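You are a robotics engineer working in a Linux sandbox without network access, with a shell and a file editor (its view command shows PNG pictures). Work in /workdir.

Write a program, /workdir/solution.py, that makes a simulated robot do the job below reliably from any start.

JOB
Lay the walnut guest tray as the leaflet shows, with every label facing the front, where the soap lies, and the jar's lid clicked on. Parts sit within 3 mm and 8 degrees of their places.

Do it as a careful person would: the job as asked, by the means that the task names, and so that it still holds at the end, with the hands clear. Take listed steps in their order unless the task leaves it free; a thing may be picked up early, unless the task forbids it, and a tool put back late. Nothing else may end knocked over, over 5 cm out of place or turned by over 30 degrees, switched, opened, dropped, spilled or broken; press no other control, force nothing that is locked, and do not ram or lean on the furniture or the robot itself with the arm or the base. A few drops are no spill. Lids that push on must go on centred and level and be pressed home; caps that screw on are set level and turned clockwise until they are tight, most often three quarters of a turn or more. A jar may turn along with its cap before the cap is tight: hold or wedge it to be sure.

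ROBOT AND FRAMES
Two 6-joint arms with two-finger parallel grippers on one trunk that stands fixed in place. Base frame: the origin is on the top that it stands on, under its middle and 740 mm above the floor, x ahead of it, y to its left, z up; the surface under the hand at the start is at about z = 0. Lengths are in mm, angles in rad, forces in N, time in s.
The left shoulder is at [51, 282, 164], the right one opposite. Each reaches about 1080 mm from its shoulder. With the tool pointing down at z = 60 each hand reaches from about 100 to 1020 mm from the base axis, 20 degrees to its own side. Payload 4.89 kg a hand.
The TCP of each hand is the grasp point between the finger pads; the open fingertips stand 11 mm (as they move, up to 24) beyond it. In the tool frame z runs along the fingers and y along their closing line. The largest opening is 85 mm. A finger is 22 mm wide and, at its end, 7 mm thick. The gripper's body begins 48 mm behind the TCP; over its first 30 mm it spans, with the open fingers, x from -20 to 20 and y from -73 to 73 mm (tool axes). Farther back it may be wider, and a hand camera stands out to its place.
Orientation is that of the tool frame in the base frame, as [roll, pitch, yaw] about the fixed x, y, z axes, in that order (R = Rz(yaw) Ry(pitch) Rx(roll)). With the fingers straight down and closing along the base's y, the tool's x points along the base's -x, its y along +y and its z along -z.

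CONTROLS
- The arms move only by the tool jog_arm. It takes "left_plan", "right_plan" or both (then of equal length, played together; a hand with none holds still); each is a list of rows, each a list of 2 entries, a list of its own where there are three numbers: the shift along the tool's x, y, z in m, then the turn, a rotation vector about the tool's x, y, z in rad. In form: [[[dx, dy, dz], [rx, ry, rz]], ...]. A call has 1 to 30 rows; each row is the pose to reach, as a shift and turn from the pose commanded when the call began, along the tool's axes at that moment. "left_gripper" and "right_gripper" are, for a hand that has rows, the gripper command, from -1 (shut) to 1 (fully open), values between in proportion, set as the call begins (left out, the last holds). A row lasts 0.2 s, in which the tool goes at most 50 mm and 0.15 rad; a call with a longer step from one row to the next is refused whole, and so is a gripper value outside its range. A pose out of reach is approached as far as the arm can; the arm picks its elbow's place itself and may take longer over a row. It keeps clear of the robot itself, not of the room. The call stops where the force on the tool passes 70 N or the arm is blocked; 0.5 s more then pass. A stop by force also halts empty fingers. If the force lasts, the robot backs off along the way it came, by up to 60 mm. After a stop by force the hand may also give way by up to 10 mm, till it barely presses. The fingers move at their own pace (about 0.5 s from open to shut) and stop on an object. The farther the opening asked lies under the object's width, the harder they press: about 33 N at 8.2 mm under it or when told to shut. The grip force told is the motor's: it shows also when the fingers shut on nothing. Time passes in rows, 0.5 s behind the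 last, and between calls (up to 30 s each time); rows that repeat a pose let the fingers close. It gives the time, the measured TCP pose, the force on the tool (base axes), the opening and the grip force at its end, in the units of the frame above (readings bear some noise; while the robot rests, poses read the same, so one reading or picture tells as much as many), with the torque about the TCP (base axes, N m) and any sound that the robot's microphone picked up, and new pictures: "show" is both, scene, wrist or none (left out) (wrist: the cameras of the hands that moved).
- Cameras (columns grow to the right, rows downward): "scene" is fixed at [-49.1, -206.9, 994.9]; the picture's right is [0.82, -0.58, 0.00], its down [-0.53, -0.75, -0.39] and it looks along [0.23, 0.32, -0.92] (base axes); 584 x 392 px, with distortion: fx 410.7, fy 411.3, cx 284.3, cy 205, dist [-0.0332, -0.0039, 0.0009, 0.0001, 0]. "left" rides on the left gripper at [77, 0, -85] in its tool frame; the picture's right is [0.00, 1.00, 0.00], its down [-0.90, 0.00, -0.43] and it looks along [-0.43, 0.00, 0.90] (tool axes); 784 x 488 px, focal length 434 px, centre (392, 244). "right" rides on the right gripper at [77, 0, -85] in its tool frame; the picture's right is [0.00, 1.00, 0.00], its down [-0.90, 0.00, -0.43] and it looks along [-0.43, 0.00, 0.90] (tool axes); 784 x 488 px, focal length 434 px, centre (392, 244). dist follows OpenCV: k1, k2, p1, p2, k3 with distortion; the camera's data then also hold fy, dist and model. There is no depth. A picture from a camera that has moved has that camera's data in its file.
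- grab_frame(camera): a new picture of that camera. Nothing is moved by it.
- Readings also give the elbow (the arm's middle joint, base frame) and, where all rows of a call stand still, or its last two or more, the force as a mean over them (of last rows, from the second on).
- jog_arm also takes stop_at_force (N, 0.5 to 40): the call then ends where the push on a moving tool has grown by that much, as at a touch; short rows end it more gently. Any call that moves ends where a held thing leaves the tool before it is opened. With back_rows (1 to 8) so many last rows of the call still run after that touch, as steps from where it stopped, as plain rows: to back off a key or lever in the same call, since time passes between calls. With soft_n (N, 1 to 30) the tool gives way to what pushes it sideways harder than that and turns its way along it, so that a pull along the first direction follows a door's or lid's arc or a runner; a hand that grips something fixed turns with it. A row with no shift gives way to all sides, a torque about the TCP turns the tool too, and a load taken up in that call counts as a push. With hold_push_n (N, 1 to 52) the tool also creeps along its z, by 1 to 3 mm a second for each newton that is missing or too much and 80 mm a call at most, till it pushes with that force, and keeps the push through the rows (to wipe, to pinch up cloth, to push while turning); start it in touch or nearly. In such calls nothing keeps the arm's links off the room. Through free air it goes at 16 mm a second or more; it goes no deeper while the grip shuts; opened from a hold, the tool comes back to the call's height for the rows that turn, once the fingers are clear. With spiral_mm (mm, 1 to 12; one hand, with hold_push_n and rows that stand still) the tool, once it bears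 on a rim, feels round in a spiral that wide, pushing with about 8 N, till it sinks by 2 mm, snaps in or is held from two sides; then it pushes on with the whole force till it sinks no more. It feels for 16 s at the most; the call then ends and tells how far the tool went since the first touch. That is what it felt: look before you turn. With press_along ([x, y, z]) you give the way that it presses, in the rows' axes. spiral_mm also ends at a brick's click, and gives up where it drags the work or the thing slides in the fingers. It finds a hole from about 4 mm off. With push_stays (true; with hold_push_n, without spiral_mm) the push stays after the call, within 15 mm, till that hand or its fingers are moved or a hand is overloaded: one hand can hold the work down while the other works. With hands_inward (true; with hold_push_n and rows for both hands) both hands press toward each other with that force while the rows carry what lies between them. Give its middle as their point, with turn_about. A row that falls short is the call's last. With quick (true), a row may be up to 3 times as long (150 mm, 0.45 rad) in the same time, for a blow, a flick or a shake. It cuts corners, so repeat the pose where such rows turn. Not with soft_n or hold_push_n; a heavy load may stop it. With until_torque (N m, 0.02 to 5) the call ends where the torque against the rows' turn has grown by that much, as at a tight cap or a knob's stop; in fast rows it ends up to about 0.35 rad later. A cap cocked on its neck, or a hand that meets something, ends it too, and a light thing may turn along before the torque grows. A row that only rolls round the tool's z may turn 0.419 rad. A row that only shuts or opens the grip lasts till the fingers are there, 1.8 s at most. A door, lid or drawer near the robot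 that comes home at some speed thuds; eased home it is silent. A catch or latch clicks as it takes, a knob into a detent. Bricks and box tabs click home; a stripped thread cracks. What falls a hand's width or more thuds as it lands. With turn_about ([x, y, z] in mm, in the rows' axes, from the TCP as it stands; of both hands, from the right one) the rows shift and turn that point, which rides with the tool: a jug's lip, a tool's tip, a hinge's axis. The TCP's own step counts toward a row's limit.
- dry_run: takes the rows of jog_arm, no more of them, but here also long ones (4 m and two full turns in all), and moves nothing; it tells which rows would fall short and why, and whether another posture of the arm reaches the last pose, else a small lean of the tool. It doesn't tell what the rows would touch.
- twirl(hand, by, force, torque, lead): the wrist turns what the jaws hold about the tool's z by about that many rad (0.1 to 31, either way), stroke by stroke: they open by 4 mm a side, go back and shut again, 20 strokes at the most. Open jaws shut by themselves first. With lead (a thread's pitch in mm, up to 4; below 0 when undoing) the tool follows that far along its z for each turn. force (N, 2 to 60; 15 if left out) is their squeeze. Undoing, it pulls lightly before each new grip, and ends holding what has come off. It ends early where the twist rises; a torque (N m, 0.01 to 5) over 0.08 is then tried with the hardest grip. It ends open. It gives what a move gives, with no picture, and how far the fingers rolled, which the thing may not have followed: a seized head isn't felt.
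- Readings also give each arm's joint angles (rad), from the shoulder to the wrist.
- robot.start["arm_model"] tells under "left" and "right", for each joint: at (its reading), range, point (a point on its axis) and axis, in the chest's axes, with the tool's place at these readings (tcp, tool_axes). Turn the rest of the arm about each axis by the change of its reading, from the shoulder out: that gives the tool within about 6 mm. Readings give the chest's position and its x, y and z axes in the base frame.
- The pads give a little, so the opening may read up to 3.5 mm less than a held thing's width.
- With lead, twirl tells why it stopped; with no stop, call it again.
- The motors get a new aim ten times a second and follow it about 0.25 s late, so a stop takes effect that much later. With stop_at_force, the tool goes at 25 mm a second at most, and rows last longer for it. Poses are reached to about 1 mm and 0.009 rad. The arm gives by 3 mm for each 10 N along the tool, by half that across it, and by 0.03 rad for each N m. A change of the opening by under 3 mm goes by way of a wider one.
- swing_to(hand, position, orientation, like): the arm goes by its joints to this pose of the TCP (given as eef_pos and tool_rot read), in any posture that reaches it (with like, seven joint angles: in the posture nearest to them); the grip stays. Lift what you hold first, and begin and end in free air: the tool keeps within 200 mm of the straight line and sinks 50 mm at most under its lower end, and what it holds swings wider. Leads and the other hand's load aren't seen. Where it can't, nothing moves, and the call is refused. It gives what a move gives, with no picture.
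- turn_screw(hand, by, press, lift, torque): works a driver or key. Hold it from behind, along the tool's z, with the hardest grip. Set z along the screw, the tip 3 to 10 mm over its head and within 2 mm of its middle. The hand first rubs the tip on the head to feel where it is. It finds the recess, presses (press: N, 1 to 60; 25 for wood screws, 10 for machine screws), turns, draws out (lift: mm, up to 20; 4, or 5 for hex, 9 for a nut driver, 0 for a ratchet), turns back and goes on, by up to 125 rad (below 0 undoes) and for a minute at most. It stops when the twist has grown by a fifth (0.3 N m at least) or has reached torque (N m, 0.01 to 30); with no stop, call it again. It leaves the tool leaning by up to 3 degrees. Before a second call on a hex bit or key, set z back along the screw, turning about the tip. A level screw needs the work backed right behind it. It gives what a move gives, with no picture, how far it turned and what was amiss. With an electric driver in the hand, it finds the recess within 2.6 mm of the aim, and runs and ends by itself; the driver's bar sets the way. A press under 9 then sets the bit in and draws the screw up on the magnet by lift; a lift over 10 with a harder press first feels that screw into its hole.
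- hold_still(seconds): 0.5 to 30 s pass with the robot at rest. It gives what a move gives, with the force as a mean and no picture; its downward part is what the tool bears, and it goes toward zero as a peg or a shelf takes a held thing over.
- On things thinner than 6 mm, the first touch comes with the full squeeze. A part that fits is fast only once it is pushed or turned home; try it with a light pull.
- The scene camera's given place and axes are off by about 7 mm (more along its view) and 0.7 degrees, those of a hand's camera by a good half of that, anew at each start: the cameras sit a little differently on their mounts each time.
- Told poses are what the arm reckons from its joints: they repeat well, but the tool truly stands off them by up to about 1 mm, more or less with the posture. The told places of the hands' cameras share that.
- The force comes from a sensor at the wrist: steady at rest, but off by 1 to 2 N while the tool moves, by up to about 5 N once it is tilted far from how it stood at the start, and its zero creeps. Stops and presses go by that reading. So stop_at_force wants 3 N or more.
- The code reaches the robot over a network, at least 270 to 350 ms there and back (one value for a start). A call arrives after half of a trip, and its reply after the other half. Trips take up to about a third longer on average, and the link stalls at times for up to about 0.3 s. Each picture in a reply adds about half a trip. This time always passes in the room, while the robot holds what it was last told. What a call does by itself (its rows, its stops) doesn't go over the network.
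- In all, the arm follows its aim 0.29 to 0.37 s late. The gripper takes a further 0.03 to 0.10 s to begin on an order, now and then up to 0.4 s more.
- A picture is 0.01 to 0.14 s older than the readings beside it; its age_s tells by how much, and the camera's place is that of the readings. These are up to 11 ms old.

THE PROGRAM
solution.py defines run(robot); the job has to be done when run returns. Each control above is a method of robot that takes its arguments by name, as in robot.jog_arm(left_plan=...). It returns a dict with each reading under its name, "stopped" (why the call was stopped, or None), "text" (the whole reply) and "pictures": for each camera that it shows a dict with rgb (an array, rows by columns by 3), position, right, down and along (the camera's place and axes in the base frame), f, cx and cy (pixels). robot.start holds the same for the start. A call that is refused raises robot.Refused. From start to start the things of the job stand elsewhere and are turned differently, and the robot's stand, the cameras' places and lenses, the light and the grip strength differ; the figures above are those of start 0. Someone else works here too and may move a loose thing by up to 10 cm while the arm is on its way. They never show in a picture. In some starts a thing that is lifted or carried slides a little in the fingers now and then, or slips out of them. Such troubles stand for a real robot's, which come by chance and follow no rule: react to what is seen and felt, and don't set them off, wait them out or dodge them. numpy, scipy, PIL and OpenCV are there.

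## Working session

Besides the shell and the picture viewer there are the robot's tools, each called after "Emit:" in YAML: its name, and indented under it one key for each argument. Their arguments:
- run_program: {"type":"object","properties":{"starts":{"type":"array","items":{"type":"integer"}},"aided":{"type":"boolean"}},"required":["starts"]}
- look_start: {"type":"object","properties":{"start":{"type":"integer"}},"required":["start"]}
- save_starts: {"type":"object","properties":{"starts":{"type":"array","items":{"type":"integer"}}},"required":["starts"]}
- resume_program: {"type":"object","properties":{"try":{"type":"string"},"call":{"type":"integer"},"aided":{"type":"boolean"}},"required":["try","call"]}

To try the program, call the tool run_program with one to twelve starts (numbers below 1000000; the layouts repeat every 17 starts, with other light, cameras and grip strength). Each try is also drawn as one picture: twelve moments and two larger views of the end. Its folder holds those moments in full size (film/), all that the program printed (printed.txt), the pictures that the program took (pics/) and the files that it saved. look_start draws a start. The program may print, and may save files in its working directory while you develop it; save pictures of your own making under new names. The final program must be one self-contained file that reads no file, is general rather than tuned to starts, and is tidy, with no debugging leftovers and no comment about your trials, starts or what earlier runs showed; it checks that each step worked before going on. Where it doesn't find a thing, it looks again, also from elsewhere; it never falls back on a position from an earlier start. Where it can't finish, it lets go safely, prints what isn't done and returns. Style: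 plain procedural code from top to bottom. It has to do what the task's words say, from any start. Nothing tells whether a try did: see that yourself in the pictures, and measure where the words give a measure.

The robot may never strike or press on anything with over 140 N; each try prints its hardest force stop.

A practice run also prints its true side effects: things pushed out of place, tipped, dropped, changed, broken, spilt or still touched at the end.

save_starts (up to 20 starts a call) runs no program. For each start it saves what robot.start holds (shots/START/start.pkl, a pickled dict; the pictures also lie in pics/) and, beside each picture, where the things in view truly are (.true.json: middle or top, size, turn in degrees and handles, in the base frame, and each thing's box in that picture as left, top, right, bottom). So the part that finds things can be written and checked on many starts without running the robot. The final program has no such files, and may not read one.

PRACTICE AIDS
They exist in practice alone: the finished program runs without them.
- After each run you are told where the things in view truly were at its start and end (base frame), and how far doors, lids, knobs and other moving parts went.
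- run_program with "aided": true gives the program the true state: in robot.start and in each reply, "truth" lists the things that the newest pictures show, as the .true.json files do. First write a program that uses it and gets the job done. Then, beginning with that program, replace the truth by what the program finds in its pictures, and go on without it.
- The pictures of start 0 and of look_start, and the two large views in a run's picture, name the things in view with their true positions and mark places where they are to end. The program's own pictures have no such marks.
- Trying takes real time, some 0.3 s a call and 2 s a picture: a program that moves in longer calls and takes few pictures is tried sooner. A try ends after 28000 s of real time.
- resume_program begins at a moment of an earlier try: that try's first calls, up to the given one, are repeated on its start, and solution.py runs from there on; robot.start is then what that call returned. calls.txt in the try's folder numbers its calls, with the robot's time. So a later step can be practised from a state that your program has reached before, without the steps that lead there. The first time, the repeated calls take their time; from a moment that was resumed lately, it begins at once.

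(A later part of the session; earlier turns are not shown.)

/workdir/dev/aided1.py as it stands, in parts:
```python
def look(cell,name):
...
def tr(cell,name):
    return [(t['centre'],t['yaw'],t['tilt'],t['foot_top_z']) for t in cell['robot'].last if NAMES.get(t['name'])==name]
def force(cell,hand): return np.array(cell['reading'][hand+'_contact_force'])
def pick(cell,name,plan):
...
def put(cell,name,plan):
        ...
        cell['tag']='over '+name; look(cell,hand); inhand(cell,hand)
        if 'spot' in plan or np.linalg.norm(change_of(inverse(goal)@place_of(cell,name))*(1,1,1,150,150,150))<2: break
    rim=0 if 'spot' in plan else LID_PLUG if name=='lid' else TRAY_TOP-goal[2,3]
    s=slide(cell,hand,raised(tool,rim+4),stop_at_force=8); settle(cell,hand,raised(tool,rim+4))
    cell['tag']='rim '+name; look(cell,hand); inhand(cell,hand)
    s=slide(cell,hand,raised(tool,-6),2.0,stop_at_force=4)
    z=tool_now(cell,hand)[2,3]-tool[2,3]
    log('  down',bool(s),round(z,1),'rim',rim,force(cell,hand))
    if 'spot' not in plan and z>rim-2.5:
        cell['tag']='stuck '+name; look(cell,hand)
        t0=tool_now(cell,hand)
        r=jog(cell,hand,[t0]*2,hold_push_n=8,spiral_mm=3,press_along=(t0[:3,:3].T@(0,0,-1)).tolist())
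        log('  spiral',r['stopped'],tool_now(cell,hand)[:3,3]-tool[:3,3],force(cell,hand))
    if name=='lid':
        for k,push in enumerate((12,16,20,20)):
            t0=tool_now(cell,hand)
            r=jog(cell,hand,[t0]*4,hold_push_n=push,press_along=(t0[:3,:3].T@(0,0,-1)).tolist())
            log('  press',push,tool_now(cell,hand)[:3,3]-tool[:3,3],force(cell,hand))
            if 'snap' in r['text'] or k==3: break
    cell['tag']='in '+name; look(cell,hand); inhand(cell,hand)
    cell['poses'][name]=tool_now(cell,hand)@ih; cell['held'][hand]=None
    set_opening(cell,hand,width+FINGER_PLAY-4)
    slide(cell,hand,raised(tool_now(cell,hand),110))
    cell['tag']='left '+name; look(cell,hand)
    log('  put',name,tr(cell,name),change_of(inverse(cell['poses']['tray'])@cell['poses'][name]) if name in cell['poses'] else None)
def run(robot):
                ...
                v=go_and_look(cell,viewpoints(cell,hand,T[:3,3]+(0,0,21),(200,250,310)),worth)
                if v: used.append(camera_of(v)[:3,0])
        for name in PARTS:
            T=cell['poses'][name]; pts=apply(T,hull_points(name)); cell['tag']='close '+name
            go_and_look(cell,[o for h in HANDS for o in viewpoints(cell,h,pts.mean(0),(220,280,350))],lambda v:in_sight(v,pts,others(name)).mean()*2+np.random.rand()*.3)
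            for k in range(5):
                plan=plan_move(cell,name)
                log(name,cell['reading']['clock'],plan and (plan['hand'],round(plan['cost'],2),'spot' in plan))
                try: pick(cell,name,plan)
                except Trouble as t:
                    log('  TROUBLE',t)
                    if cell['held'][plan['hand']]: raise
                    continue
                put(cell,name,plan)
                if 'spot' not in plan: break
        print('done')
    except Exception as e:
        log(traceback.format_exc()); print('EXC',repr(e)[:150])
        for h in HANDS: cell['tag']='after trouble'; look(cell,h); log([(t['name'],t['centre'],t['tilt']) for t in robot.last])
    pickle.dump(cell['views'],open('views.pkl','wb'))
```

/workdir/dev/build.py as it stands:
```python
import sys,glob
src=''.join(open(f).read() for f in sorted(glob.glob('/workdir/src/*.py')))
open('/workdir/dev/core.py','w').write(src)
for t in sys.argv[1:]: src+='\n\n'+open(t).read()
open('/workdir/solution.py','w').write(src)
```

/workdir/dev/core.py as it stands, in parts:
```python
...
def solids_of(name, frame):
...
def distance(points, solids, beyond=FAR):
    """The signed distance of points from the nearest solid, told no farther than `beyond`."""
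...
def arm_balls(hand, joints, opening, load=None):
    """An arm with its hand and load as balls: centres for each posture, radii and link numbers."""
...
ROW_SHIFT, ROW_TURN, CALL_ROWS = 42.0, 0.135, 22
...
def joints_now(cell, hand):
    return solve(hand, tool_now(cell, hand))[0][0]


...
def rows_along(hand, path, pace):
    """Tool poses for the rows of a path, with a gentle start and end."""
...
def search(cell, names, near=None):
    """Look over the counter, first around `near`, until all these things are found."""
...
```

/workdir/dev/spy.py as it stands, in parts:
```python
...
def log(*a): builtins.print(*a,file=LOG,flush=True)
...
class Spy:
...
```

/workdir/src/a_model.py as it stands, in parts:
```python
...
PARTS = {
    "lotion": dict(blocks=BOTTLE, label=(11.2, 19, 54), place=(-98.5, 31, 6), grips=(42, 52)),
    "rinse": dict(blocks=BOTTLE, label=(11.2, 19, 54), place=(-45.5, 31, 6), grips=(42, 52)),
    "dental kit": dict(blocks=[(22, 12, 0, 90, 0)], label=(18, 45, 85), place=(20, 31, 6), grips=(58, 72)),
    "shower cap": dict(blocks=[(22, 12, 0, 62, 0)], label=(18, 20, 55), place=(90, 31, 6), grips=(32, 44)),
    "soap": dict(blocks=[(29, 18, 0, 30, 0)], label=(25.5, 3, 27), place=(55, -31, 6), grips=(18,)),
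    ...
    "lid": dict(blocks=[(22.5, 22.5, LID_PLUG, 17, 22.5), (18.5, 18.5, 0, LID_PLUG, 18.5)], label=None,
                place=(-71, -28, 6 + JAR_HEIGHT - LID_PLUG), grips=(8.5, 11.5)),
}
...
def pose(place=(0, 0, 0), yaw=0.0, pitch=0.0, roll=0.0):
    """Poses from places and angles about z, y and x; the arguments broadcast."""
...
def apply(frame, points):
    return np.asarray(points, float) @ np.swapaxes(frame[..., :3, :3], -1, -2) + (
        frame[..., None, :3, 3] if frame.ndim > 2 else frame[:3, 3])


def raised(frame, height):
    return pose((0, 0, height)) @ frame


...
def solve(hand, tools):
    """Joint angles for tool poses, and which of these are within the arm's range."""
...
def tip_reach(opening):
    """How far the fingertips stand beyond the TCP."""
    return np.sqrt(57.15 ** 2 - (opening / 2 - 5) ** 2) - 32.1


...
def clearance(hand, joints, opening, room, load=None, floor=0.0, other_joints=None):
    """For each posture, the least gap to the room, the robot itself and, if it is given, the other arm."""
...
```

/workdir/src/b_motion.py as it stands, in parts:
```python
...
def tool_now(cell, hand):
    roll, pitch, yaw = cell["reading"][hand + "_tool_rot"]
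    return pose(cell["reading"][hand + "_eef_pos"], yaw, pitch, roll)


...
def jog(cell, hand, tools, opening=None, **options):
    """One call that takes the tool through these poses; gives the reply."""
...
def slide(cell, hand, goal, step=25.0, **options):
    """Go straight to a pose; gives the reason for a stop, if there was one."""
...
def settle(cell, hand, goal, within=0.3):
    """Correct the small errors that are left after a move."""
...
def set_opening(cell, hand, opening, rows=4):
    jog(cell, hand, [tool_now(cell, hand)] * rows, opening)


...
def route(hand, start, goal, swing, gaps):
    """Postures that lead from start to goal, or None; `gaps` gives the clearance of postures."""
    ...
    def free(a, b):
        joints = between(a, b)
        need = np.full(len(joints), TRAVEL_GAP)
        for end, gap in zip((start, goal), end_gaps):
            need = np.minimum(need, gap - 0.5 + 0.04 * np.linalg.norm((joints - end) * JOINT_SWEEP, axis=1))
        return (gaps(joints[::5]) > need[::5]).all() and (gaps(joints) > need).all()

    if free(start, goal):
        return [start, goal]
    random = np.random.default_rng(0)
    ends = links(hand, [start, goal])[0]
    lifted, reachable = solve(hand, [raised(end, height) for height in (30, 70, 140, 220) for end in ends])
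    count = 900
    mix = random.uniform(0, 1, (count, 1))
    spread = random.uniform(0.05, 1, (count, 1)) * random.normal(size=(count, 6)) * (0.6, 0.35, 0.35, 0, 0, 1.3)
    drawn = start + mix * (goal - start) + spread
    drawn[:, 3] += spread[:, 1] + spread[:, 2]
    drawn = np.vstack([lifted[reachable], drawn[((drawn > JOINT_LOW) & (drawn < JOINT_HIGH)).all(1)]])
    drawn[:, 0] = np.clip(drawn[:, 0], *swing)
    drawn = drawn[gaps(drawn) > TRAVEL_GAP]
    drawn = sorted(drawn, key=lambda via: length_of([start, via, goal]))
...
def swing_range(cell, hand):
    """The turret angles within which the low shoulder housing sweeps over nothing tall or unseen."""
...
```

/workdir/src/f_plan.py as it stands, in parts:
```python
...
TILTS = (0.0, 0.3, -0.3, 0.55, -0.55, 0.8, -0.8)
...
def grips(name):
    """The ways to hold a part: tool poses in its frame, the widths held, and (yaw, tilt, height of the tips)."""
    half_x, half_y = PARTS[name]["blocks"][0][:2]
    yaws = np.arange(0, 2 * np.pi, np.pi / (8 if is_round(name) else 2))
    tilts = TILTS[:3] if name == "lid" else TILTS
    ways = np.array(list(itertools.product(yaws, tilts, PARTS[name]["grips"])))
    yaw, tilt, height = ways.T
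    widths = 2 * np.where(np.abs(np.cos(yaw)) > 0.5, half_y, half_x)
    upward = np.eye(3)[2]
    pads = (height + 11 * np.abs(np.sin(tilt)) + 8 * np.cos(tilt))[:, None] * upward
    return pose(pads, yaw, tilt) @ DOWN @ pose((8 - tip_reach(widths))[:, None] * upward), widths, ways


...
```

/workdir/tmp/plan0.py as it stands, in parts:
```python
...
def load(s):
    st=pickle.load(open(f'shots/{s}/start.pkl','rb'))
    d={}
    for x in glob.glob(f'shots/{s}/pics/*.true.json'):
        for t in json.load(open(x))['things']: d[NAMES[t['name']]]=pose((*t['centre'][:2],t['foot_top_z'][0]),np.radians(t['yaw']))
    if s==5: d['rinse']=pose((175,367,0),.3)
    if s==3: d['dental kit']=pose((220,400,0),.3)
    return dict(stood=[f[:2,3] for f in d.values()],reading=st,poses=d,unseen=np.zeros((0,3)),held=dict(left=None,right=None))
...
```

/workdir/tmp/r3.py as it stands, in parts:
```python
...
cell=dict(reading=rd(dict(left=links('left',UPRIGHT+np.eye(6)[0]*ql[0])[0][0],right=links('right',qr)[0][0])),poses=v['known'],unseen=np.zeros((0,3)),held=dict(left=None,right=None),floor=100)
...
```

```bash
cd /workdir; python3 - <<'E'
a=open('src/a_model.py').read()
a=a.replace("grips=(8.5, 11.5)","grips=(3,)")
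open('src/a_model.py','w').write(a)
b=open('src/b_motion.py').read()
b=b.replace("gap - 0.5 + 0.04 * np","gap - 0.5 + 0.015 * np")
b=b.replace('''    lifted, reachable = solve(hand, [raised(end, height) for height in (30, 70, 140, 220) for end in ends])
''','''    exits = [(0, 0, height) for height in (30, 70, 140, 220)] + list(random.uniform((-150, -150, 0), (150, 150, 200), (20, 3)))
    lifted, reachable = solve(hand, pose(exits)[:, None] @ ends)
''')
open('src/b_motion.py','w').write(b)
s=open('dev/aided1.py').read()
i=s.index("    if name=='lid':\n        for k,push"); j=s.index("    cell['tag']='in '+name")
s=s[:i]+s[j:]
s=s.replace("if 'spot' not in plan and z>rim-2.5:","if 'spot' not in plan and z>rim-(1.5 if name=='lid' else 2.5):")
s=s.replace("""    log('  put',name""","""    if name=='lid' and 'spot' not in plan:
        log('  lid lies',tr(cell,'lid'),tr(cell,'jar'))
        top=apply(cell['poses']['jar'],[(0,0,56)])[0]; t0=tool_now(cell,hand); t0[:3,3]=top-t0[:3,2]*tip_reach(0)
        set_opening(cell,hand,0,5); slide(cell,hand,raised(t0,10)); settle(cell,hand,raised(t0,10))
        s=slide(cell,hand,raised(t0,-3),2.0,stop_at_force=4); log('  touch',tool_now(cell,hand)[:3,3]-t0[:3,3])
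        for push in (8,12,16,22,30):
            t1=tool_now(cell,hand); r=jog(cell,hand,[t1]*4,hold_push_n=push,press_along=(t1[:3,:3].T@(0,0,-1)).tolist())
            log('  press',push,tool_now(cell,hand)[:3,3]-t0[:3,3],force(cell,hand))
            if 'snap' in r['text']: break
        slide(cell,hand,raised(t0,110)); look(cell,hand)
    log('  put',name""")
s=s.replace("""                try: pick(cell,name,plan)
                except Trouble as t:
                    log('  TROUBLE',t)
                    if cell['held'][plan['hand']]: raise
                    continue
                put(cell,name,plan)
""","""                if not plan: break
                try: pick(cell,name,plan); put(cell,name,plan)
                except Trouble as t:
                    log('  TROUBLE',str(t)[:120])
                    if cell['held'][plan['hand']]:
                        if 'left the tool' not in str(t): raise
                        cell['held'][plan['hand']]=None; cell['tag']='dropped '+name; search(cell,[name]); log('  DROPPED',tr(cell,name))
                        if tr(cell,name) and tr(cell,name)[0][2]>5: break
                    continue
""")
open('dev/aided1.py','w').write(s)
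p=open('src/f_plan.py').read()
p=p.replace('''    tilts = TILTS[:3] if name == "lid" else TILTS
    ways = np.array(list(itertools.product(yaws, tilts, PARTS[name]["grips"])))''','''    ways = np.array(list(itertools.product(yaws, TILTS, PARTS[name]["grips"])))''')
open('src/f_plan.py','w').write(p)
E
python3 dev/build.py dev/spy.py dev/aided1.py; cat >> tmp/r3.py <<'E'
t=time.time(); print(route('right',qr,G[0],swing_range(cell,'right'),lambda j:clearance('right',j,85,room,None,100,a)),time.time()-t)
E
python3 tmp/r3.py | tail -3
cat > dev/digest.py <<'E'
import re,sys,glob
for d in sorted(glob.glob(f'/workdir/runs/{sys.argv[1]}_*')):
    print('==',d[-10:])
    for l in open(d+'/log.txt'):
        l=l.rstrip()
        if l.startswith('  inhand over'):
            m=re.search(r'centre err \[(.*?)\]',l); t=re.search(r'\], -?[\d.]+, (\d+), \[',l)
            if m and (max(abs(float(x)) for x in m.group(1).split())>2 or int(t.group(1))>1): print(l[:22],t.group(1),m.group(1))
        elif re.match(r'\s+(TILT|TROUBLE|!|press|lid lies|touch|DROPPED)',l) and 'first touch' not in l or 'None' in l[:25] and 'spiral' not in l or ('MOVED' in l and ('near' in l or 'hover' in l)): print(l[:130])
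E
```

```text
[  6.63  11.39  -1.17 -21.17 -36.17] [  6.63  11.39 -11.05 -31.05 -46.05] [17.48 11.39  6.95  4.2   2.3 ]
27.56093865682473 -1.0
None 1.6535766124725342
```

Emit:
run_program:
  starts: [4,6,8,9,10,13,14,16]
  aided: true

```text
start 4: the program ran to its end; ended at 732 s after 349 calls; force stops 0; side effects: none; picture: runs/012_start4/film.png
truly, at the start (base frame, mm): walnut guest tray middle [135.0, -176.0, 11.0], turned -79.0 degrees; body lotion bottle middle [298.0, 137.0, 41.0], turned 16.0 degrees; mouth rinse bottle middle [301.0, -141.0, 41.0], turned -173.0 degrees; dental kit carton middle [-31.0, 111.0, 45.0], turned -120.0 degrees; shower cap carton middle [282.0, 21.0, 31.0], turned 6.0 degrees; wrapped face soap middle [122.0, 199.0, 19.0], turned -53.0 degrees; cotton pad jar middle [125.0, 103.0, 27.0], turned 0.0 degrees; bamboo jar lid middle [126.0, 40.0, 13.0], turned -90.0 degrees; guest tray leaflet middle [470.0, 25.0, 133.0], turned -81.0 degrees; white supply tray middle [160.0, 140.0, 7.0], turned -90.0 degrees
truly, at the end (base frame, mm): walnut guest tray middle [135.0, -174.0, 11.0], turned -79.0 degrees; body lotion bottle middle [147.0, -72.0, 47.0], turned -79.0 degrees; mouth rinse bottle middle [338.0, -81.0, 15.0], turned 0.0 degrees; dental kit carton middle [168.0, -187.0, 51.0], turned -79.0 degrees; shower cap carton middle [182.0, -257.0, 37.0], turned -80.0 degrees; wrapped face soap middle [114.0, -234.0, 21.0], turned -79.0 degrees; cotton pad jar middle [94.0, -109.0, 29.0], turned 101.0 degrees; bamboo jar lid middle [94.0, -109.0, 54.0], turned -23.0 degrees; white supply tray middle [160.0, 140.0, 7.0], turned -90.0 degrees; guest tray leaflet middle [470.0, 25.0, 133.0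], turned -81.0 degrees
done

start 6: the program ran to its end; ended at 751 s after 371 calls; force stops 0; side effects: none; picture: runs/012_start6/film.png
truly, at the start (base frame, mm): walnut guest tray middle [175.0, -166.0, 11.0], turned -32.0 degrees; body lotion bottle middle [-54.0, 203.0, 41.0], turned -66.0 degrees; mouth rinse bottle middle [371.0, 243.0, 41.0], turned -155.0 degrees; dental kit carton middle [312.0, 160.0, 45.0], turned 19.0 degrees; shower cap carton middle [214.0, 198.0, 35.0], turned 171.0 degrees; wrapped face soap middle [129.0, 271.0, 19.0], turned -94.0 degrees; cotton pad jar middle [124.0, 167.0, 27.0], turned -94.0 degrees; bamboo jar lid middle [118.0, 77.0, 13.0], turned -94.0 degrees; guest tray leaflet middle [478.0, -81.0, 133.0], turned -98.0 degrees
truly, at the end (base frame, mm): walnut guest tray middle [171.0, -166.0, 11.0], turned -32.0 degrees; body lotion bottle middle [105.0, -88.0, 47.0], turned -33.0 degrees; mouth rinse bottle middle [149.0, -116.0, 47.0], turned -32.0 degrees; dental kit carton middle [204.0, -150.0, 51.0], turned -32.0 degrees; shower cap carton middle [263.0, -188.0, 37.0], turned -32.0 degrees; wrapped face soap middle [201.0, -221.0, 21.0], turned -32.0 degrees; cotton pad jar middle [96.0, -151.0, 29.0], turned -31.0 degrees; bamboo jar lid middle [96.0, -151.0, 54.0], turned 134.0 degrees; white supply tray middle [159.0, 174.0, 7.0], turned -94.0 degrees; guest tray leaflet middle [478.0, -81.0, 133.0], turned -98.0 degrees
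done

start 8: the program ran to its end; ended at 689 s after 340 calls; force stops 0; side effects: none; picture: runs/012_start8/film.png
truly, at the start (base frame, mm): walnut guest tray middle [143.0, -151.0, 11.0], turned -96.0 degrees; body lotion bottle middle [-35.0, 142.0, 41.0], turned -158.0 degrees; mouth rinse bottle middle [270.0, -51.0, 41.0], turned -22.0 degrees; dental kit carton middle [249.0, 136.0, 45.0], turned 10.0 degrees; shower cap carton middle [360.0, 211.0, 31.0], turned 105.0 degrees; wrapped face soap middle [105.0, 262.0, 19.0], turned -89.0 degrees; cotton pad jar middle [109.0, 157.0, 27.0], turned -89.0 degrees; bamboo jar lid middle [111.0, 67.0, 13.0], turned -89.0 degrees; guest tray leaflet middle [461.0, -105.0, 133.0], turned -82.0 degrees
truly, at the end (base frame, mm): walnut guest tray middle [142.0, -149.0, 11.0], turned -97.0 degrees; body lotion bottle middle [184.0, -55.0, 47.0], turned -97.0 degrees; mouth rinse bottle middle [178.0, -108.0, 47.0], turned -97.0 degrees; dental kit carton middle [171.0, -172.0, 51.0], turned -97.0 degrees; shower cap carton middle [161.0, -241.0, 37.0], turned -97.0 degrees; wrapped face soap middle [104.0, -199.0, 21.0], turned -97.0 degrees; cotton pad jar middle [122.0, -74.0, 29.0], turned -97.0 degrees; bamboo jar lid middle [122.0, -74.0, 54.0], turned 16.0 degrees; white supply tray middle [143.0, 168.0, 7.0], turned -89.0 degrees; guest tray leaflet middle [459.0, -115.0, 133.0], turned -82.0 degrees
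done

start 9: the program ran to its end; ended at 690 s after 344 calls; force stops 0; side effects: none; picture: runs/012_start9/film.png
truly, at the start (base frame, mm): walnut guest tray middle [205.0, -193.0, 11.0], turned -10.0 degrees; body lotion bottle middle [380.0, 258.0, 41.0], turned 142.0 degrees; mouth rinse bottle middle [209.0, 215.0, 45.0], turned 166.0 degrees; dental kit carton middle [50.0, 173.0, 45.0], turned 112.0 degrees; shower cap carton middle [181.0, -38.0, 31.0], turned -117.0 degrees; wrapped face soap middle [136.0, 282.0, 19.0], turned -92.0 degrees; cotton pad jar middle [134.0, 177.0, 27.0], turned -92.0 degrees; bamboo jar lid middle [140.0, 103.0, 13.0], turned 94.0 degrees; guest tray leaflet middle [509.0, -53.0, 133.0], turned -89.0 degrees
truly, at the end (base frame, mm): walnut guest tray middle [203.0, -193.0, 11.0], turned -9.0 degrees; body lotion bottle middle [111.0, -146.0, 47.0], turned -10.0 degrees; mouth rinse bottle middle [164.0, -155.0, 47.0], turned -9.0 degrees; dental kit carton middle [228.0, -165.0, 51.0], turned -9.0 degrees; shower cap carton middle [298.0, -177.0, 37.0], turned -9.0 degrees; wrapped face soap middle [253.0, -232.0, 21.0], turned -9.0 degrees; cotton pad jar middle [128.0, -209.0, 29.0], turned -144.0 degrees; bamboo jar lid middle [128.0, -209.0, 54.0], turned -121.0 degrees; guest tray leaflet middle [509.0, -53.0, 133.0], turned -89.0 degrees; white supply tray middle [169.0, 186.0, 7.0], turned -92.0 degrees
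done

start 10: the program ran to its end; ended at 698 s after 343 calls; force stops 0; side effects: none; picture: runs/012_start10/film.png
truly, at the start (base frame, mm): walnut guest tray middle [128.0, -107.0, 11.0], turned -89.0 degrees; body lotion bottle middle [28.0, 127.0, 41.0], turned -35.0 degrees; mouth rinse bottle middle [356.0, 88.0, 41.0], turned 143.0 degrees; dental kit carton middle [-37.0, 108.0, 45.0], turned 49.0 degrees; shower cap carton middle [283.0, -123.0, 31.0], turned 89.0 degrees; wrapped face soap middle [124.0, 285.0, 19.0], turned -90.0 degrees; cotton pad jar middle [109.0, 198.0, 27.0], turned 153.0 degrees; bamboo jar lid middle [126.0, 90.0, 13.0], turned -90.0 degrees; guest tray leaflet middle [497.0, -126.0, 133.0], turned -91.0 degrees
truly, at the end (base frame, mm): walnut guest tray middle [126.0, -105.0, 11.0], turned -88.0 degrees; body lotion bottle middle [155.0, -5.0, 47.0], turned -88.0 degrees; mouth rinse bottle middle [156.0, -58.0, 47.0], turned -89.0 degrees; dental kit carton middle [158.0, -124.0, 51.0], turned -87.0 degrees; shower cap carton middle [160.0, -194.0, 37.0], turned -88.0 degrees; wrapped face soap middle [97.0, -161.0, 21.0], turned -88.0 degrees; cotton pad jar middle [96.0, -35.0, 29.0], turned -43.0 degrees; bamboo jar lid middle [96.0, -35.0, 54.0], turned 92.0 degrees; white supply tray middle [160.0, 190.0, 7.0], turned -90.0 degrees; guest tray leaflet middle [497.0, -126.0, 133.0], turned -91.0 degrees
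done

start 13: the program ran to its end; ended at 675 s after 341 calls; force stops 0; side effects: none; picture: runs/012_start13/film.png
truly, at the start (base frame, mm): walnut guest tray middle [108.0, -180.0, 11.0], turned -85.0 degrees; body lotion bottle middle [309.0, 302.0, 41.0], turned 177.0 degrees; mouth rinse bottle middle [385.0, 114.0, 41.0], turned -121.0 degrees; dental kit carton middle [15.0, 116.0, 45.0], turned 156.0 degrees; shower cap carton middle [221.0, -136.0, 31.0], turned 107.0 degrees; wrapped face soap middle [124.0, 235.0, 19.0], turned -90.0 degrees; cotton pad jar middle [134.0, 119.0, 27.0], turned -10.0 degrees; bamboo jar lid middle [126.0, 40.0, 13.0], turned -90.0 degrees; guest tray leaflet middle [421.0, -149.0, 133.0], turned -94.0 degrees
truly, at the end (base frame, mm): walnut guest tray middle [108.0, -180.0, 11.0], turned -85.0 degrees; body lotion bottle middle [130.0, -79.0, 47.0], turned -85.0 degrees; mouth rinse bottle middle [135.0, -132.0, 47.0], turned -85.0 degrees; dental kit carton middle [141.0, -197.0, 51.0], turned -85.0 degrees; shower cap carton middle [146.0, -267.0, 37.0], turned -85.0 degrees; wrapped face soap middle [82.0, -238.0, 21.0], turned -85.0 degrees; cotton pad jar middle [74.0, -111.0, 29.0], turned 140.0 degrees; bamboo jar lid middle [74.0, -111.0, 54.0], turned -108.0 degrees; white supply tray middle [160.0, 140.0, 7.0], turned -90.0 degrees; guest tray leaflet middle [421.0, -149.0, 133.0], turned -94.0 degrees
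done

start 14: the program ran to its end; ended at 718 s after 346 calls; force stops 0; side effects: none; picture: runs/012_start14/film.png
truly, at the start (base frame, mm): walnut guest tray middle [150.0, -167.0, 11.0], turned -85.0 degrees; body lotion bottle middle [175.0, 234.0, 45.0], turned -160.0 degrees; mouth rinse bottle middle [273.0, 395.0, 41.0], turned 5.0 degrees; dental kit carton middle [306.0, 160.0, 45.0], turned -152.0 degrees; shower cap carton middle [36.0, 116.0, 31.0], turned 1.0 degrees; wrapped face soap middle [124.0, 269.0, 19.0], turned -88.0 degrees; cotton pad jar middle [126.0, 149.0, 27.0], turned 110.0 degrees; bamboo jar lid middle [116.0, 66.0, 13.0], turned -17.0 degrees; guest tray leaflet middle [390.0, -93.0, 133.0], turned -92.0 degrees
truly, at the end (base frame, mm): walnut guest tray middle [146.0, -163.0, 11.0], turned -85.0 degrees; body lotion bottle middle [169.0, -63.0, 47.0], turned -85.0 degrees; mouth rinse bottle middle [174.0, -116.0, 47.0], turned -86.0 degrees; dental kit carton middle [179.0, -180.0, 51.0], turned -85.0 degrees; shower cap carton middle [185.0, -251.0, 37.0], turned -85.0 degrees; wrapped face soap middle [119.0, -220.0, 21.0], turned -86.0 degrees; cotton pad jar middle [112.0, -95.0, 29.0], turned 125.0 degrees; bamboo jar lid middle [112.0, -95.0, 54.0], turned -39.0 degrees; guest tray leaflet middle [390.0, -93.0, 133.0], turned -92.0 degrees; white supply tray middle [164.0, 176.0, 7.0], turned -88.0 degrees
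done

start 16: the program ran to its end; ended at 509 s after 238 calls; force stops 0; side effects: gt soap is still touched; picture: runs/012_start16/film.png
truly, at the start (base frame, mm): walnut guest tray middle [143.0, -154.0, 11.0], turned -92.0 degrees; body lotion bottle middle [371.0, 245.0, 41.0], turned 159.0 degrees; mouth rinse bottle middle [268.0, -123.0, 41.0], turned 121.0 degrees; dental kit carton middle [-34.0, 232.0, 45.0], turned 128.0 degrees; shower cap carton middle [215.0, 378.0, 31.0], turned -135.0 degrees; cotton pad jar middle [138.0, 196.0, 27.0], turned 68.0 degrees; bamboo jar lid middle [143.0, 113.0, 13.0], turned 111.0 degrees; guest tray leaflet middle [446.0, -118.0, 133.0], turned -79.0 degrees
truly, at the end (base frame, mm): walnut guest tray middle [141.0, -151.0, 11.0], turned -92.0 degrees; body lotion bottle middle [177.0, -54.0, 47.0], turned -92.0 degrees; mouth rinse bottle middle [175.0, -107.0, 47.0], turned -92.0 degrees; dental kit carton middle [172.0, -172.0, 51.0], turned -93.0 degrees; shower cap carton middle [168.0, -241.0, 37.0], turned -92.0 degrees; wrapped face soap middle [124.0, 284.0, 131.0], turned -90.0 degrees; cotton pad jar middle [138.0, 196.0, 27.0], turned 68.0 degrees; bamboo jar lid middle [143.0, 113.0, 13.0], turned 111.0 degrees; white supply tray middle [160.0, 190.0, 7.0], turned -90.0 degrees
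EXC Trouble('no clear way for the left hand')
```

```bash
cd /workdir; python3 dev/digest.py 012 | grep -v "heard: snap" | cut -c1-120
```

```text
== 12_start10
  inhand over rinse [( 1  0.88 -0.22 15.7 
  lid lies [([95.0, -35.0, 55.0], 92.0, 0, [46.0, 63.0])] [([95.0, -35.0, 29.0], -43.0, 0, [6.0, 52.0])]
  touch [0.26 0.92 0.37]
  press 8 [0.46 0.72 0.17] [-1.3  1.6  6. ]
  press 12 [ 0.36  1.12 -0.93] [-0.3 -1.1 11.6]
== 12_start13
  lid lies [([74.0, -111.0, 55.0], -108.0, 0, [46.0, 63.0])] [([74.0, -112.0, 29.0], 140.0, 0, [6.0, 52.0])]
  touch [0.34 0.45 0.47]
  press 8 [0.44 0.75 0.17] [-1.6 -1.3  8.6]
  press 12 [ 0.64  0.55 -0.03] [-2.1 -0.5 11. ]
  press 16 [ 0.34  0.45 -0.83] [-3.1 -4.1 15.1]
== 12_start14
  inhand over rinse [( 1  0.38 -0.42  3.71
  inhand over dental k 0 -1.78  0.11  6.41
  inhand over shower c 0 -1.24  0.52  7.6 
  inhand over soap [([ 0 -0.33 -0.7   2.7 
  lid lies [([112.0, -95.0, 55.0], -39.0, 0, [46.0, 63.0])] [([112.0, -95.0, 29.0], 125.0, 0, [6.0, 52.0])]
  touch [-0.19  0.23  6.21]
  press 8 [0.11 0.33 5.91] [0.  0.8 7.7]
  press 12 [0.71 0.53 5.01] [ 0.8  1.3 12.1]
  press 16 [0.51 0.53 4.71] [ 0.1  1.  13.1]
== 12_start16
  ! 44 116.4 ['the right forearm leant on something, up to 13 N']
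  ! 45 117.7 ['the right forearm leant on something, up to 10 N']
  TROUBLE no clear way for the left hand
== 012_start4
  ! 96 223.8 ['stopped in row 5 (left hand): the held thing left the tool; the commanded pose is now the measured one']
  TROUBLE lift stopped in row 5 (left hand): the held thing left the tool; the commanded pose is now the measured one
  TILT mouth rinse bottle 90 [338.0, -81.0, 15.0] dropped rinse
  DROPPED [([338.0, -81.0, 15.0], 0.0, 90, [0.0, 30.0])]
  TILT mouth rinse bottle 90 [338.0, -81.0, 15.0] close dental kit
  TILT mouth rinse bottle 90 [338.0, -81.0, 15.0] hover dental kit
  TILT mouth rinse bottle 90 [338.0, -81.0, 15.0] near dental kit
  TILT mouth rinse bottle 90 [338.0, -81.0, 15.0] gripped dental kit
  ! 118 265.5 ['heard: thud', 'stopped in row 8 (left hand): the held thing left the tool; the commanded pose is now the
  TROUBLE the left arm stopped on its way: stopped in row 8 (left hand): the held thing left the tool; the commanded pos
  TILT mouth rinse bottle 90 [338.0, -81.0, 15.0] dropped dental kit
  DROPPED [([-8.0, 89.0, 45.0], -122.0, 0, [0.0, 90.0])]
  TILT mouth rinse bottle 90 [338.0, -81.0, 15.0] hover dental kit
  TILT mouth rinse bottle 90 [338.0, -81.0, 15.0] near dental kit
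  TILT mouth rinse bottle 90 [338.0, -81.0, 15.0] gripped dental kit
  TILT mouth rinse bottle 90 [338.0, -81.0, 15.0] over dental kit
  TILT mouth rinse bottle 90 [338.0, -81.0, 15.0] rim dental kit
  TILT mouth rinse bottle 90 [338.0, -81.0, 15.0] in dental kit
  TILT mouth rinse bottle 90 [338.0, -81.0, 15.0] left dental kit
  TILT mouth rinse bottle 90 [338.0, -81.0, 15.0] close shower cap
  TILT mouth rinse bottle 90 [338.0, -81.0, 15.0] hover shower cap
  TILT mouth rinse bottle 90 [338.0, -81.0, 15.0] near shower cap
  TILT mouth rinse bottle 90 [338.0, -81.0, 15.0] gripped shower cap
  ! 178 391.6 ['heard: thud', 'stopped in row 8 (left hand): the held thing left the tool; the commanded pose is now the
  TROUBLE the left arm stopped on its way: stopped in row 8 (left hand): the held thing left the tool; the commanded pos
  TILT mouth rinse bottle 90 [338.0, -81.0, 15.0] dropped shower cap
  DROPPED [([253.0, -139.0, 31.0], 161.0, 0, [0.0, 62.0])]
  TILT mouth rinse bottle 90 [338.0, -81.0, 15.0] hover shower cap
  TILT mouth rinse bottle 90 [338.0, -81.0, 15.0] near shower cap
  TILT mouth rinse bottle 90 [338.0, -81.0, 15.0] gripped shower cap
  TILT mouth rinse bottle 90 [338.0, -81.0, 15.0] over shower cap
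  TILT mouth rinse bottle 90 [338.0, -81.0, 15.0] rim shower cap
  TILT mouth rinse bottle 90 [338.0, -81.0, 15.0] in shower cap
  TILT mouth rinse bottle 90 [338.0, -81.0, 15.0] left shower cap
  TILT mouth rinse bottle 90 [338.0, -81.0, 15.0] close soap
  TILT mouth rinse bottle 90 [338.0, -81.0, 15.0] hover soap
  TILT mouth rinse bottle 90 [338.0, -81.0, 15.0] near soap
  TILT mouth rinse bottle 90 [338.0, -81.0, 15.0] gripped soap
  TILT mouth rinse bottle 90 [338.0, -81.0, 15.0] over soap
  inhand over soap [([ 1 -0.99 -1.53  2.93
  TILT mouth rinse bottle 90 [338.0, -81.0, 15.0] rim soap
  TILT mouth rinse bottle 90 [338.0, -81.0, 15.0] stuck soap
  TILT mouth rinse bottle 90 [338.0, -81.0, 15.0] in soap
  TILT mouth rinse bottle 90 [338.0, -81.0, 15.0] left soap
  TILT mouth rinse bottle 90 [338.0, -81.0, 15.0] close jar
  TILT mouth rinse bottle 90 [338.0, -81.0, 15.0] hover jar
  TILT mouth rinse bottle 90 [338.0, -81.0, 15.0] near jar
  TILT mouth rinse bottle 90 [338.0, -81.0, 15.0] gripped jar
  TILT mouth rinse bottle 90 [338.0, -81.0, 15.0] over jar
  TILT mouth rinse bottle 90 [338.0, -81.0, 15.0] rim jar
  TILT mouth rinse bottle 90 [338.0, -81.0, 15.0] in jar
  TILT mouth rinse bottle 90 [338.0, -81.0, 15.0] left jar
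  TILT mouth rinse bottle 90 [338.0, -81.0, 15.0] close lid
  TILT mouth rinse bottle 90 [338.0, -81.0, 15.0] hover lid
  TILT mouth rinse bottle 90 [338.0, -81.0, 15.0] near lid
  TILT mouth rinse bottle 90 [338.0, -81.0, 15.0] gripped lid
  TILT mouth rinse bottle 90 [338.0, -81.0, 15.0] over lid
  inhand over lid [([9 0 0.15 0.87 2.6 
  TILT mouth rinse bottle 90 [338.0, -81.0, 15.0] rim lid
  TILT mouth rinse bottle 90 [338.0, -81.0, 15.0] stuck lid
  TILT mouth rinse bottle 90 [338.0, -81.0, 15.0] in lid
  TILT mouth rinse bottle 90 [338.0, -81.0, 15.0] left lid
  lid lies [([94.0, -109.0, 54.0], -23.0, 0, [45.0, 62.0])] [([94.0, -109.0, 29.0], 101.0, 0, [6.0, 52.0])]
  touch [-0.08  0.39 -0.53]
  press 8 [ 0.02  0.49 -0.63] [-0.2 -1.9  7.2]
  press 12 [ 0.12  0.59 -0.63] [-0.5 -3.1  9.8]
  press 16 [ 0.12  0.79 -0.73] [-1.1 -4.6 15. ]
  press 22 [ 0.22  0.69 -0.83] [-2.4 -3.5 20.9]
  press 30 [ 0.32  0.79 -0.83] [-3.1 -5.  29.4]
  TILT mouth rinse bottle 90 [338.0, -81.0, 15.0] left lid
== 012_start6
  inhand over rinse [( 0 -0.91 -0.92  4.51
  inhand over dental k 0 0.32 0.95 3.4 
  ! 205 432.6 ['stopped in row 5 (right hand): the held thing left the tool; the commanded pose is now the measured one'
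  TROUBLE lift stopped in row 5 (right hand): the held thing left the tool; the commanded pose is now the measured one
  DROPPED [([127.0, 268.0, 19.0], -90.0, 0, [4.0, 34.0])]
  inhand over soap [([ 2  0.66 -0.05  2.96
  MOVED jar [-53.15   0.29   0.     0.     0.    -0.  ] call 289 near jar
  TROUBLE descent moved late
  inhand over jar [([9 0 0.08 0.31 2.7 
  lid lies [([96.0, -151.0, 55.0], 134.0, 0, [46.0, 63.0])] [([96.0, -151.0, 29.0], -31.0, 0, [6.0, 52.0])]
  touch [ 0.28 -0.27  0.67]
  press 8 [ 0.28 -0.57  0.47] [0.1 1.5 8.5]
  press 12 [ 0.18 -0.27 -0.53] [2.  0.8 9.6]
== 012_start8
  lid lies [([122.0, -74.0, 55.0], 16.0, 0, [46.0, 63.0])] [([122.0, -74.0, 29.0], -97.0, 0, [6.0, 52.0])]
  touch [-0.07 -0.07  0.37]
  press 8 [ 0.03 -0.37  0.07] [-0.1  0.4  7.5]
  press 12 [ 0.13 -0.27 -1.13] [-0.3  1.1  8.4]
== 012_start9
  lid lies [([128.0, -209.0, 55.0], -121.0, 0, [46.0, 63.0])] [([128.0, -209.0, 29.0], -144.0, 0, [6.0, 52.0])]
  touch [-0.64  0.79 -0.13]
  press 8 [-0.44  0.29 -0.53] [-0.8  1.2  8.8]
  press 12 [-0.24  0.29 -1.63] [-1.4  3.4 11.1]
```

```bash
cd /workdir; cat > tmp/r16.py <<'E'
import sys; sys.path.insert(0,'dev'); sys.path.insert(0,'tmp')
from core import *
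import pickle,time
np.set_printoptions(suppress=True,precision=2,linewidth=170)
V=pickle.load(open('runs/012_start16/views.pkl','rb'))
for v in V:
    if 36<v['call']<56:
        q=solve(v['camera'],v['tool'])[0]; c,r,l=arm_balls(v['camera'],q,85)
        print(v['call'],v['tag'],v['camera'],q[0],v['tool'][:3,3], [(int(k),round((distance(c[0][l==k],solids_of('leaflet',v['known']['leaflet']),300)-r[l==k]).min())) for k in range(8)])
V=pickle.load(open('runs/012_start8/views.pkl','rb'))
last=None
for v in V:
    t=[(x['centre'],x['yaw']) for x in v['truth'] if 'leaflet' in x['name']]
    if t and t!=last: print(v['call'],v['tag'],t); last=t
E
python3 tmp/r16.py; grep -n "^ *!" runs/012_start8/log.txt | cut -c1-100 | head -5; python3 - <<'E'
import pickle,cv2,numpy as np
V=pickle.load(open('/workdir/runs/012_start16/views.pkl','rb'))
ims=[v['rgb'] for v in V if v['tag']=='search'][:2]+[v['rgb'] for v in pickle.load(open('/workdir/runs/012_start4/views.pkl','rb')) if v['tag'] in('search','dropped rinse')][-2:]
cv2.imwrite('/workdir/tmp/a.png',np.vstack([np.hstack(ims[:2]),np.hstack(ims[2:4])])[...,::-1])
E
```

```text
40 hover lotion right [ 0.95  0.6   1.2   1.81  1.57 -1.82] [372.2 244.3 181.8] [(0, 240), (1, 250), (2, 240), (3, 136), (4, 127), (5, 197), (6, 149), (7, 96)]
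43 near lotion right [ 0.95  0.66  1.3   1.95  1.57 -1.83] [371.4 245.  111.5] [(0, 240), (1, 250), (2, 240), (3, 80), (4, 67), (5, 159), (6, 129), (7, 91)]
51 gripped lotion right [ 0.95  0.7   1.35  2.04  1.56 -1.83] [370.8 244.8  66.5] [(0, 240), (1, 250), (2, 240), (3, 51), (4, 37), (5, 138), (6, 120), (7, 85)]
0 start [([461.0, -105.0, 133.0], -82.0)]
20 tray [([459.0, -115.0, 133.0], -82.0)]
50:  ! 287 597.3 ['the right tool went since the first touch: [-0.5, 2.8, 0.0]']
67:  ! 337 685.0 ['heard: snap']
```

View /workdir/tmp/a.png

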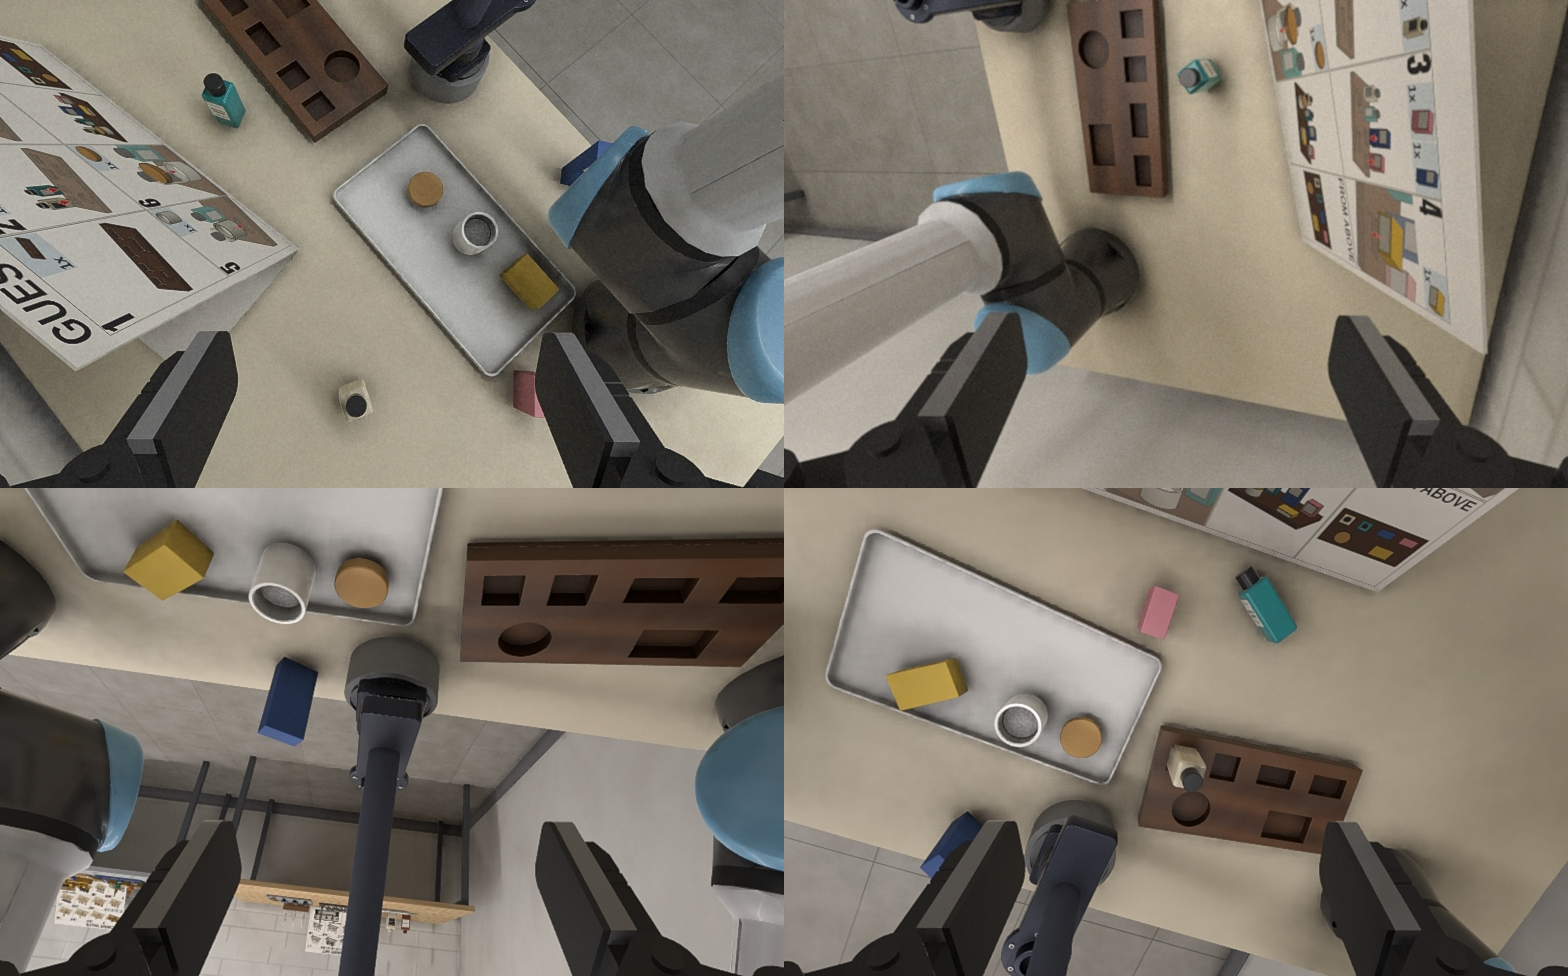

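```bash
cd /workdir; cat > dev/probe.py <<'E'
def run(robot):
    robot=Spy(robot)
    cell=dict(robot=robot,reading=robot.start,poses={},held=dict(left=None,right=None),calibrated=set(),mounts={},views=[])
    h='right'
    def goq(q):
        tools=rows_along(h,[joints_now(cell,h),np.array(q)],1)
        for part in np.array_split(tools,-(-len(tools)//CALL_ROWS)): r=jog(cell,h,part)
        return r
    def support(q):
        c,r,l=arm_balls(h,q,85); return np.array([(c[0][l==k,0]+r[l==k]).max() for k in range(8)])
    def probe(tag,q1,fore,pitch,roll,spin):
        def q_at(lean): return np.array([q1,lean,fore-lean,fore-pitch,np.pi/2-roll,spin])
        leans=np.arange(-0.5,1.5,0.002); sup=np.array([support(q_at(a)).max() for a in leans])
        if sup.max()<600: log(tag,'cannot',sup.max()); return
        first=q_at(leans[np.argmax(sup>520)])
        mid=np.array([q1,-.3,1.2,1.2-.3-pitch*.5,np.pi/2,spin]); goq(mid); goq(q_at(max(first[1]-.4,-.5))); goq(first)
        for x in np.arange(530,670,4):
            if sup.max()<x: log(tag,'no touch',x); break
            q=q_at(leans[np.argmax(sup>x)]); r=goq(q)
            if 'leant' in r['text'] or r['stopped'] or np.linalg.norm(r[h+'_contact_force'])>8 or 'out of reach' in r['text']:
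                log(tag,joints_now(cell,h),support(joints_now(cell,h)).round()); break
        goq(first); goq(q_at(max(first[1]-.4,-.5))); goq(mid)
    probe('fingers',-.2,1.3,-1.5,0,0)
    probe('end cap',-.2,1.57,1.2,0,0)
    probe('45 down',-.2,2.2,1.2,0,0)
    probe('45 up',-.2,0.9,1.2,0,0)
    probe('steep',-.2,2.7,1.5,0,0)
    probe('wrist2',-.2,1.57,0.1,0,0)
    probe('wrist2 slant',-.2,1.57,0.6,0,0)
    probe('side inner',-.7,1.57,0.6,0,0)
    probe('side outer',.0,1.8,1.2,0,0)
E
python3 dev/build.py dev/spy.py dev/probe.py; python3 - <<'E'
import pickle
V=pickle.load(open('/workdir/runs/012_start16/views.pkl','rb'))
last=None
for v in V:
    t=[(x['centre'],x['yaw']) for x in v['truth'] if 'leaflet' in x['name']]
    if t and t!=last: print(v['call'],v['tag'],t); last=t
E
```

```text
0 start [([446.0, -118.0, 133.0], -79.0)]
51 gripped lotion [([451.0, -117.0, 133.0], -80.0)]
```

Emit:
run_program:
  starts: [0]
  aided: true

```text
start 0: the program ran to its end; ended at 494 s after 290 calls; force stops 0; side effects: none; picture: runs/013_start0/film.png
truly, at the start (base frame, mm): walnut guest tray middle [152.0, -145.0, 11.0], turned -83.0 degrees; body lotion bottle middle [300.0, 330.0, 41.0], turned 166.0 degrees; mouth rinse bottle middle [315.0, -14.0, 41.0], turned -77.0 degrees; dental kit carton middle [-41.0, 235.0, 45.0], turned -16.0 degrees; shower cap carton middle [285.0, 152.0, 31.0], turned -109.0 degrees; wrapped face soap middle [124.0, 285.0, 19.0], turned -90.0 degrees; cotton pad jar middle [126.0, 180.0, 27.0], turned -90.0 degrees; bamboo jar lid middle [127.0, 74.0, 13.0], turned 79.0 degrees; guest tray leaflet middle [481.0, 19.0, 133.0], turned -92.0 degrees; white supply tray middle [160.0, 190.0, 7.0],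 turned -90.0 degrees
truly, at the end (base frame, mm): walnut guest tray middle [152.0, -145.0, 11.0], turned -83.0 degrees; body lotion bottle middle [300.0, 330.0, 41.0], turned 166.0 degrees; mouth rinse bottle middle [315.0, -14.0, 41.0], turned -77.0 degrees; dental kit carton middle [-41.0, 235.0, 45.0], turned -16.0 degrees; shower cap carton middle [285.0, 152.0, 31.0], turned -109.0 degrees; wrapped face soap middle [124.0, 285.0, 19.0], turned -90.0 degrees; cotton pad jar middle [126.0, 180.0, 27.0], turned -90.0 degrees; bamboo jar lid middle [127.0, 74.0, 13.0], turned 79.0 degrees; guest tray leaflet middle [481.0, 19.0, 133.0], turned -92.0 degrees; white supply tray middle [160.0, 190.0, 7.0], turned -90.0 degrees
```

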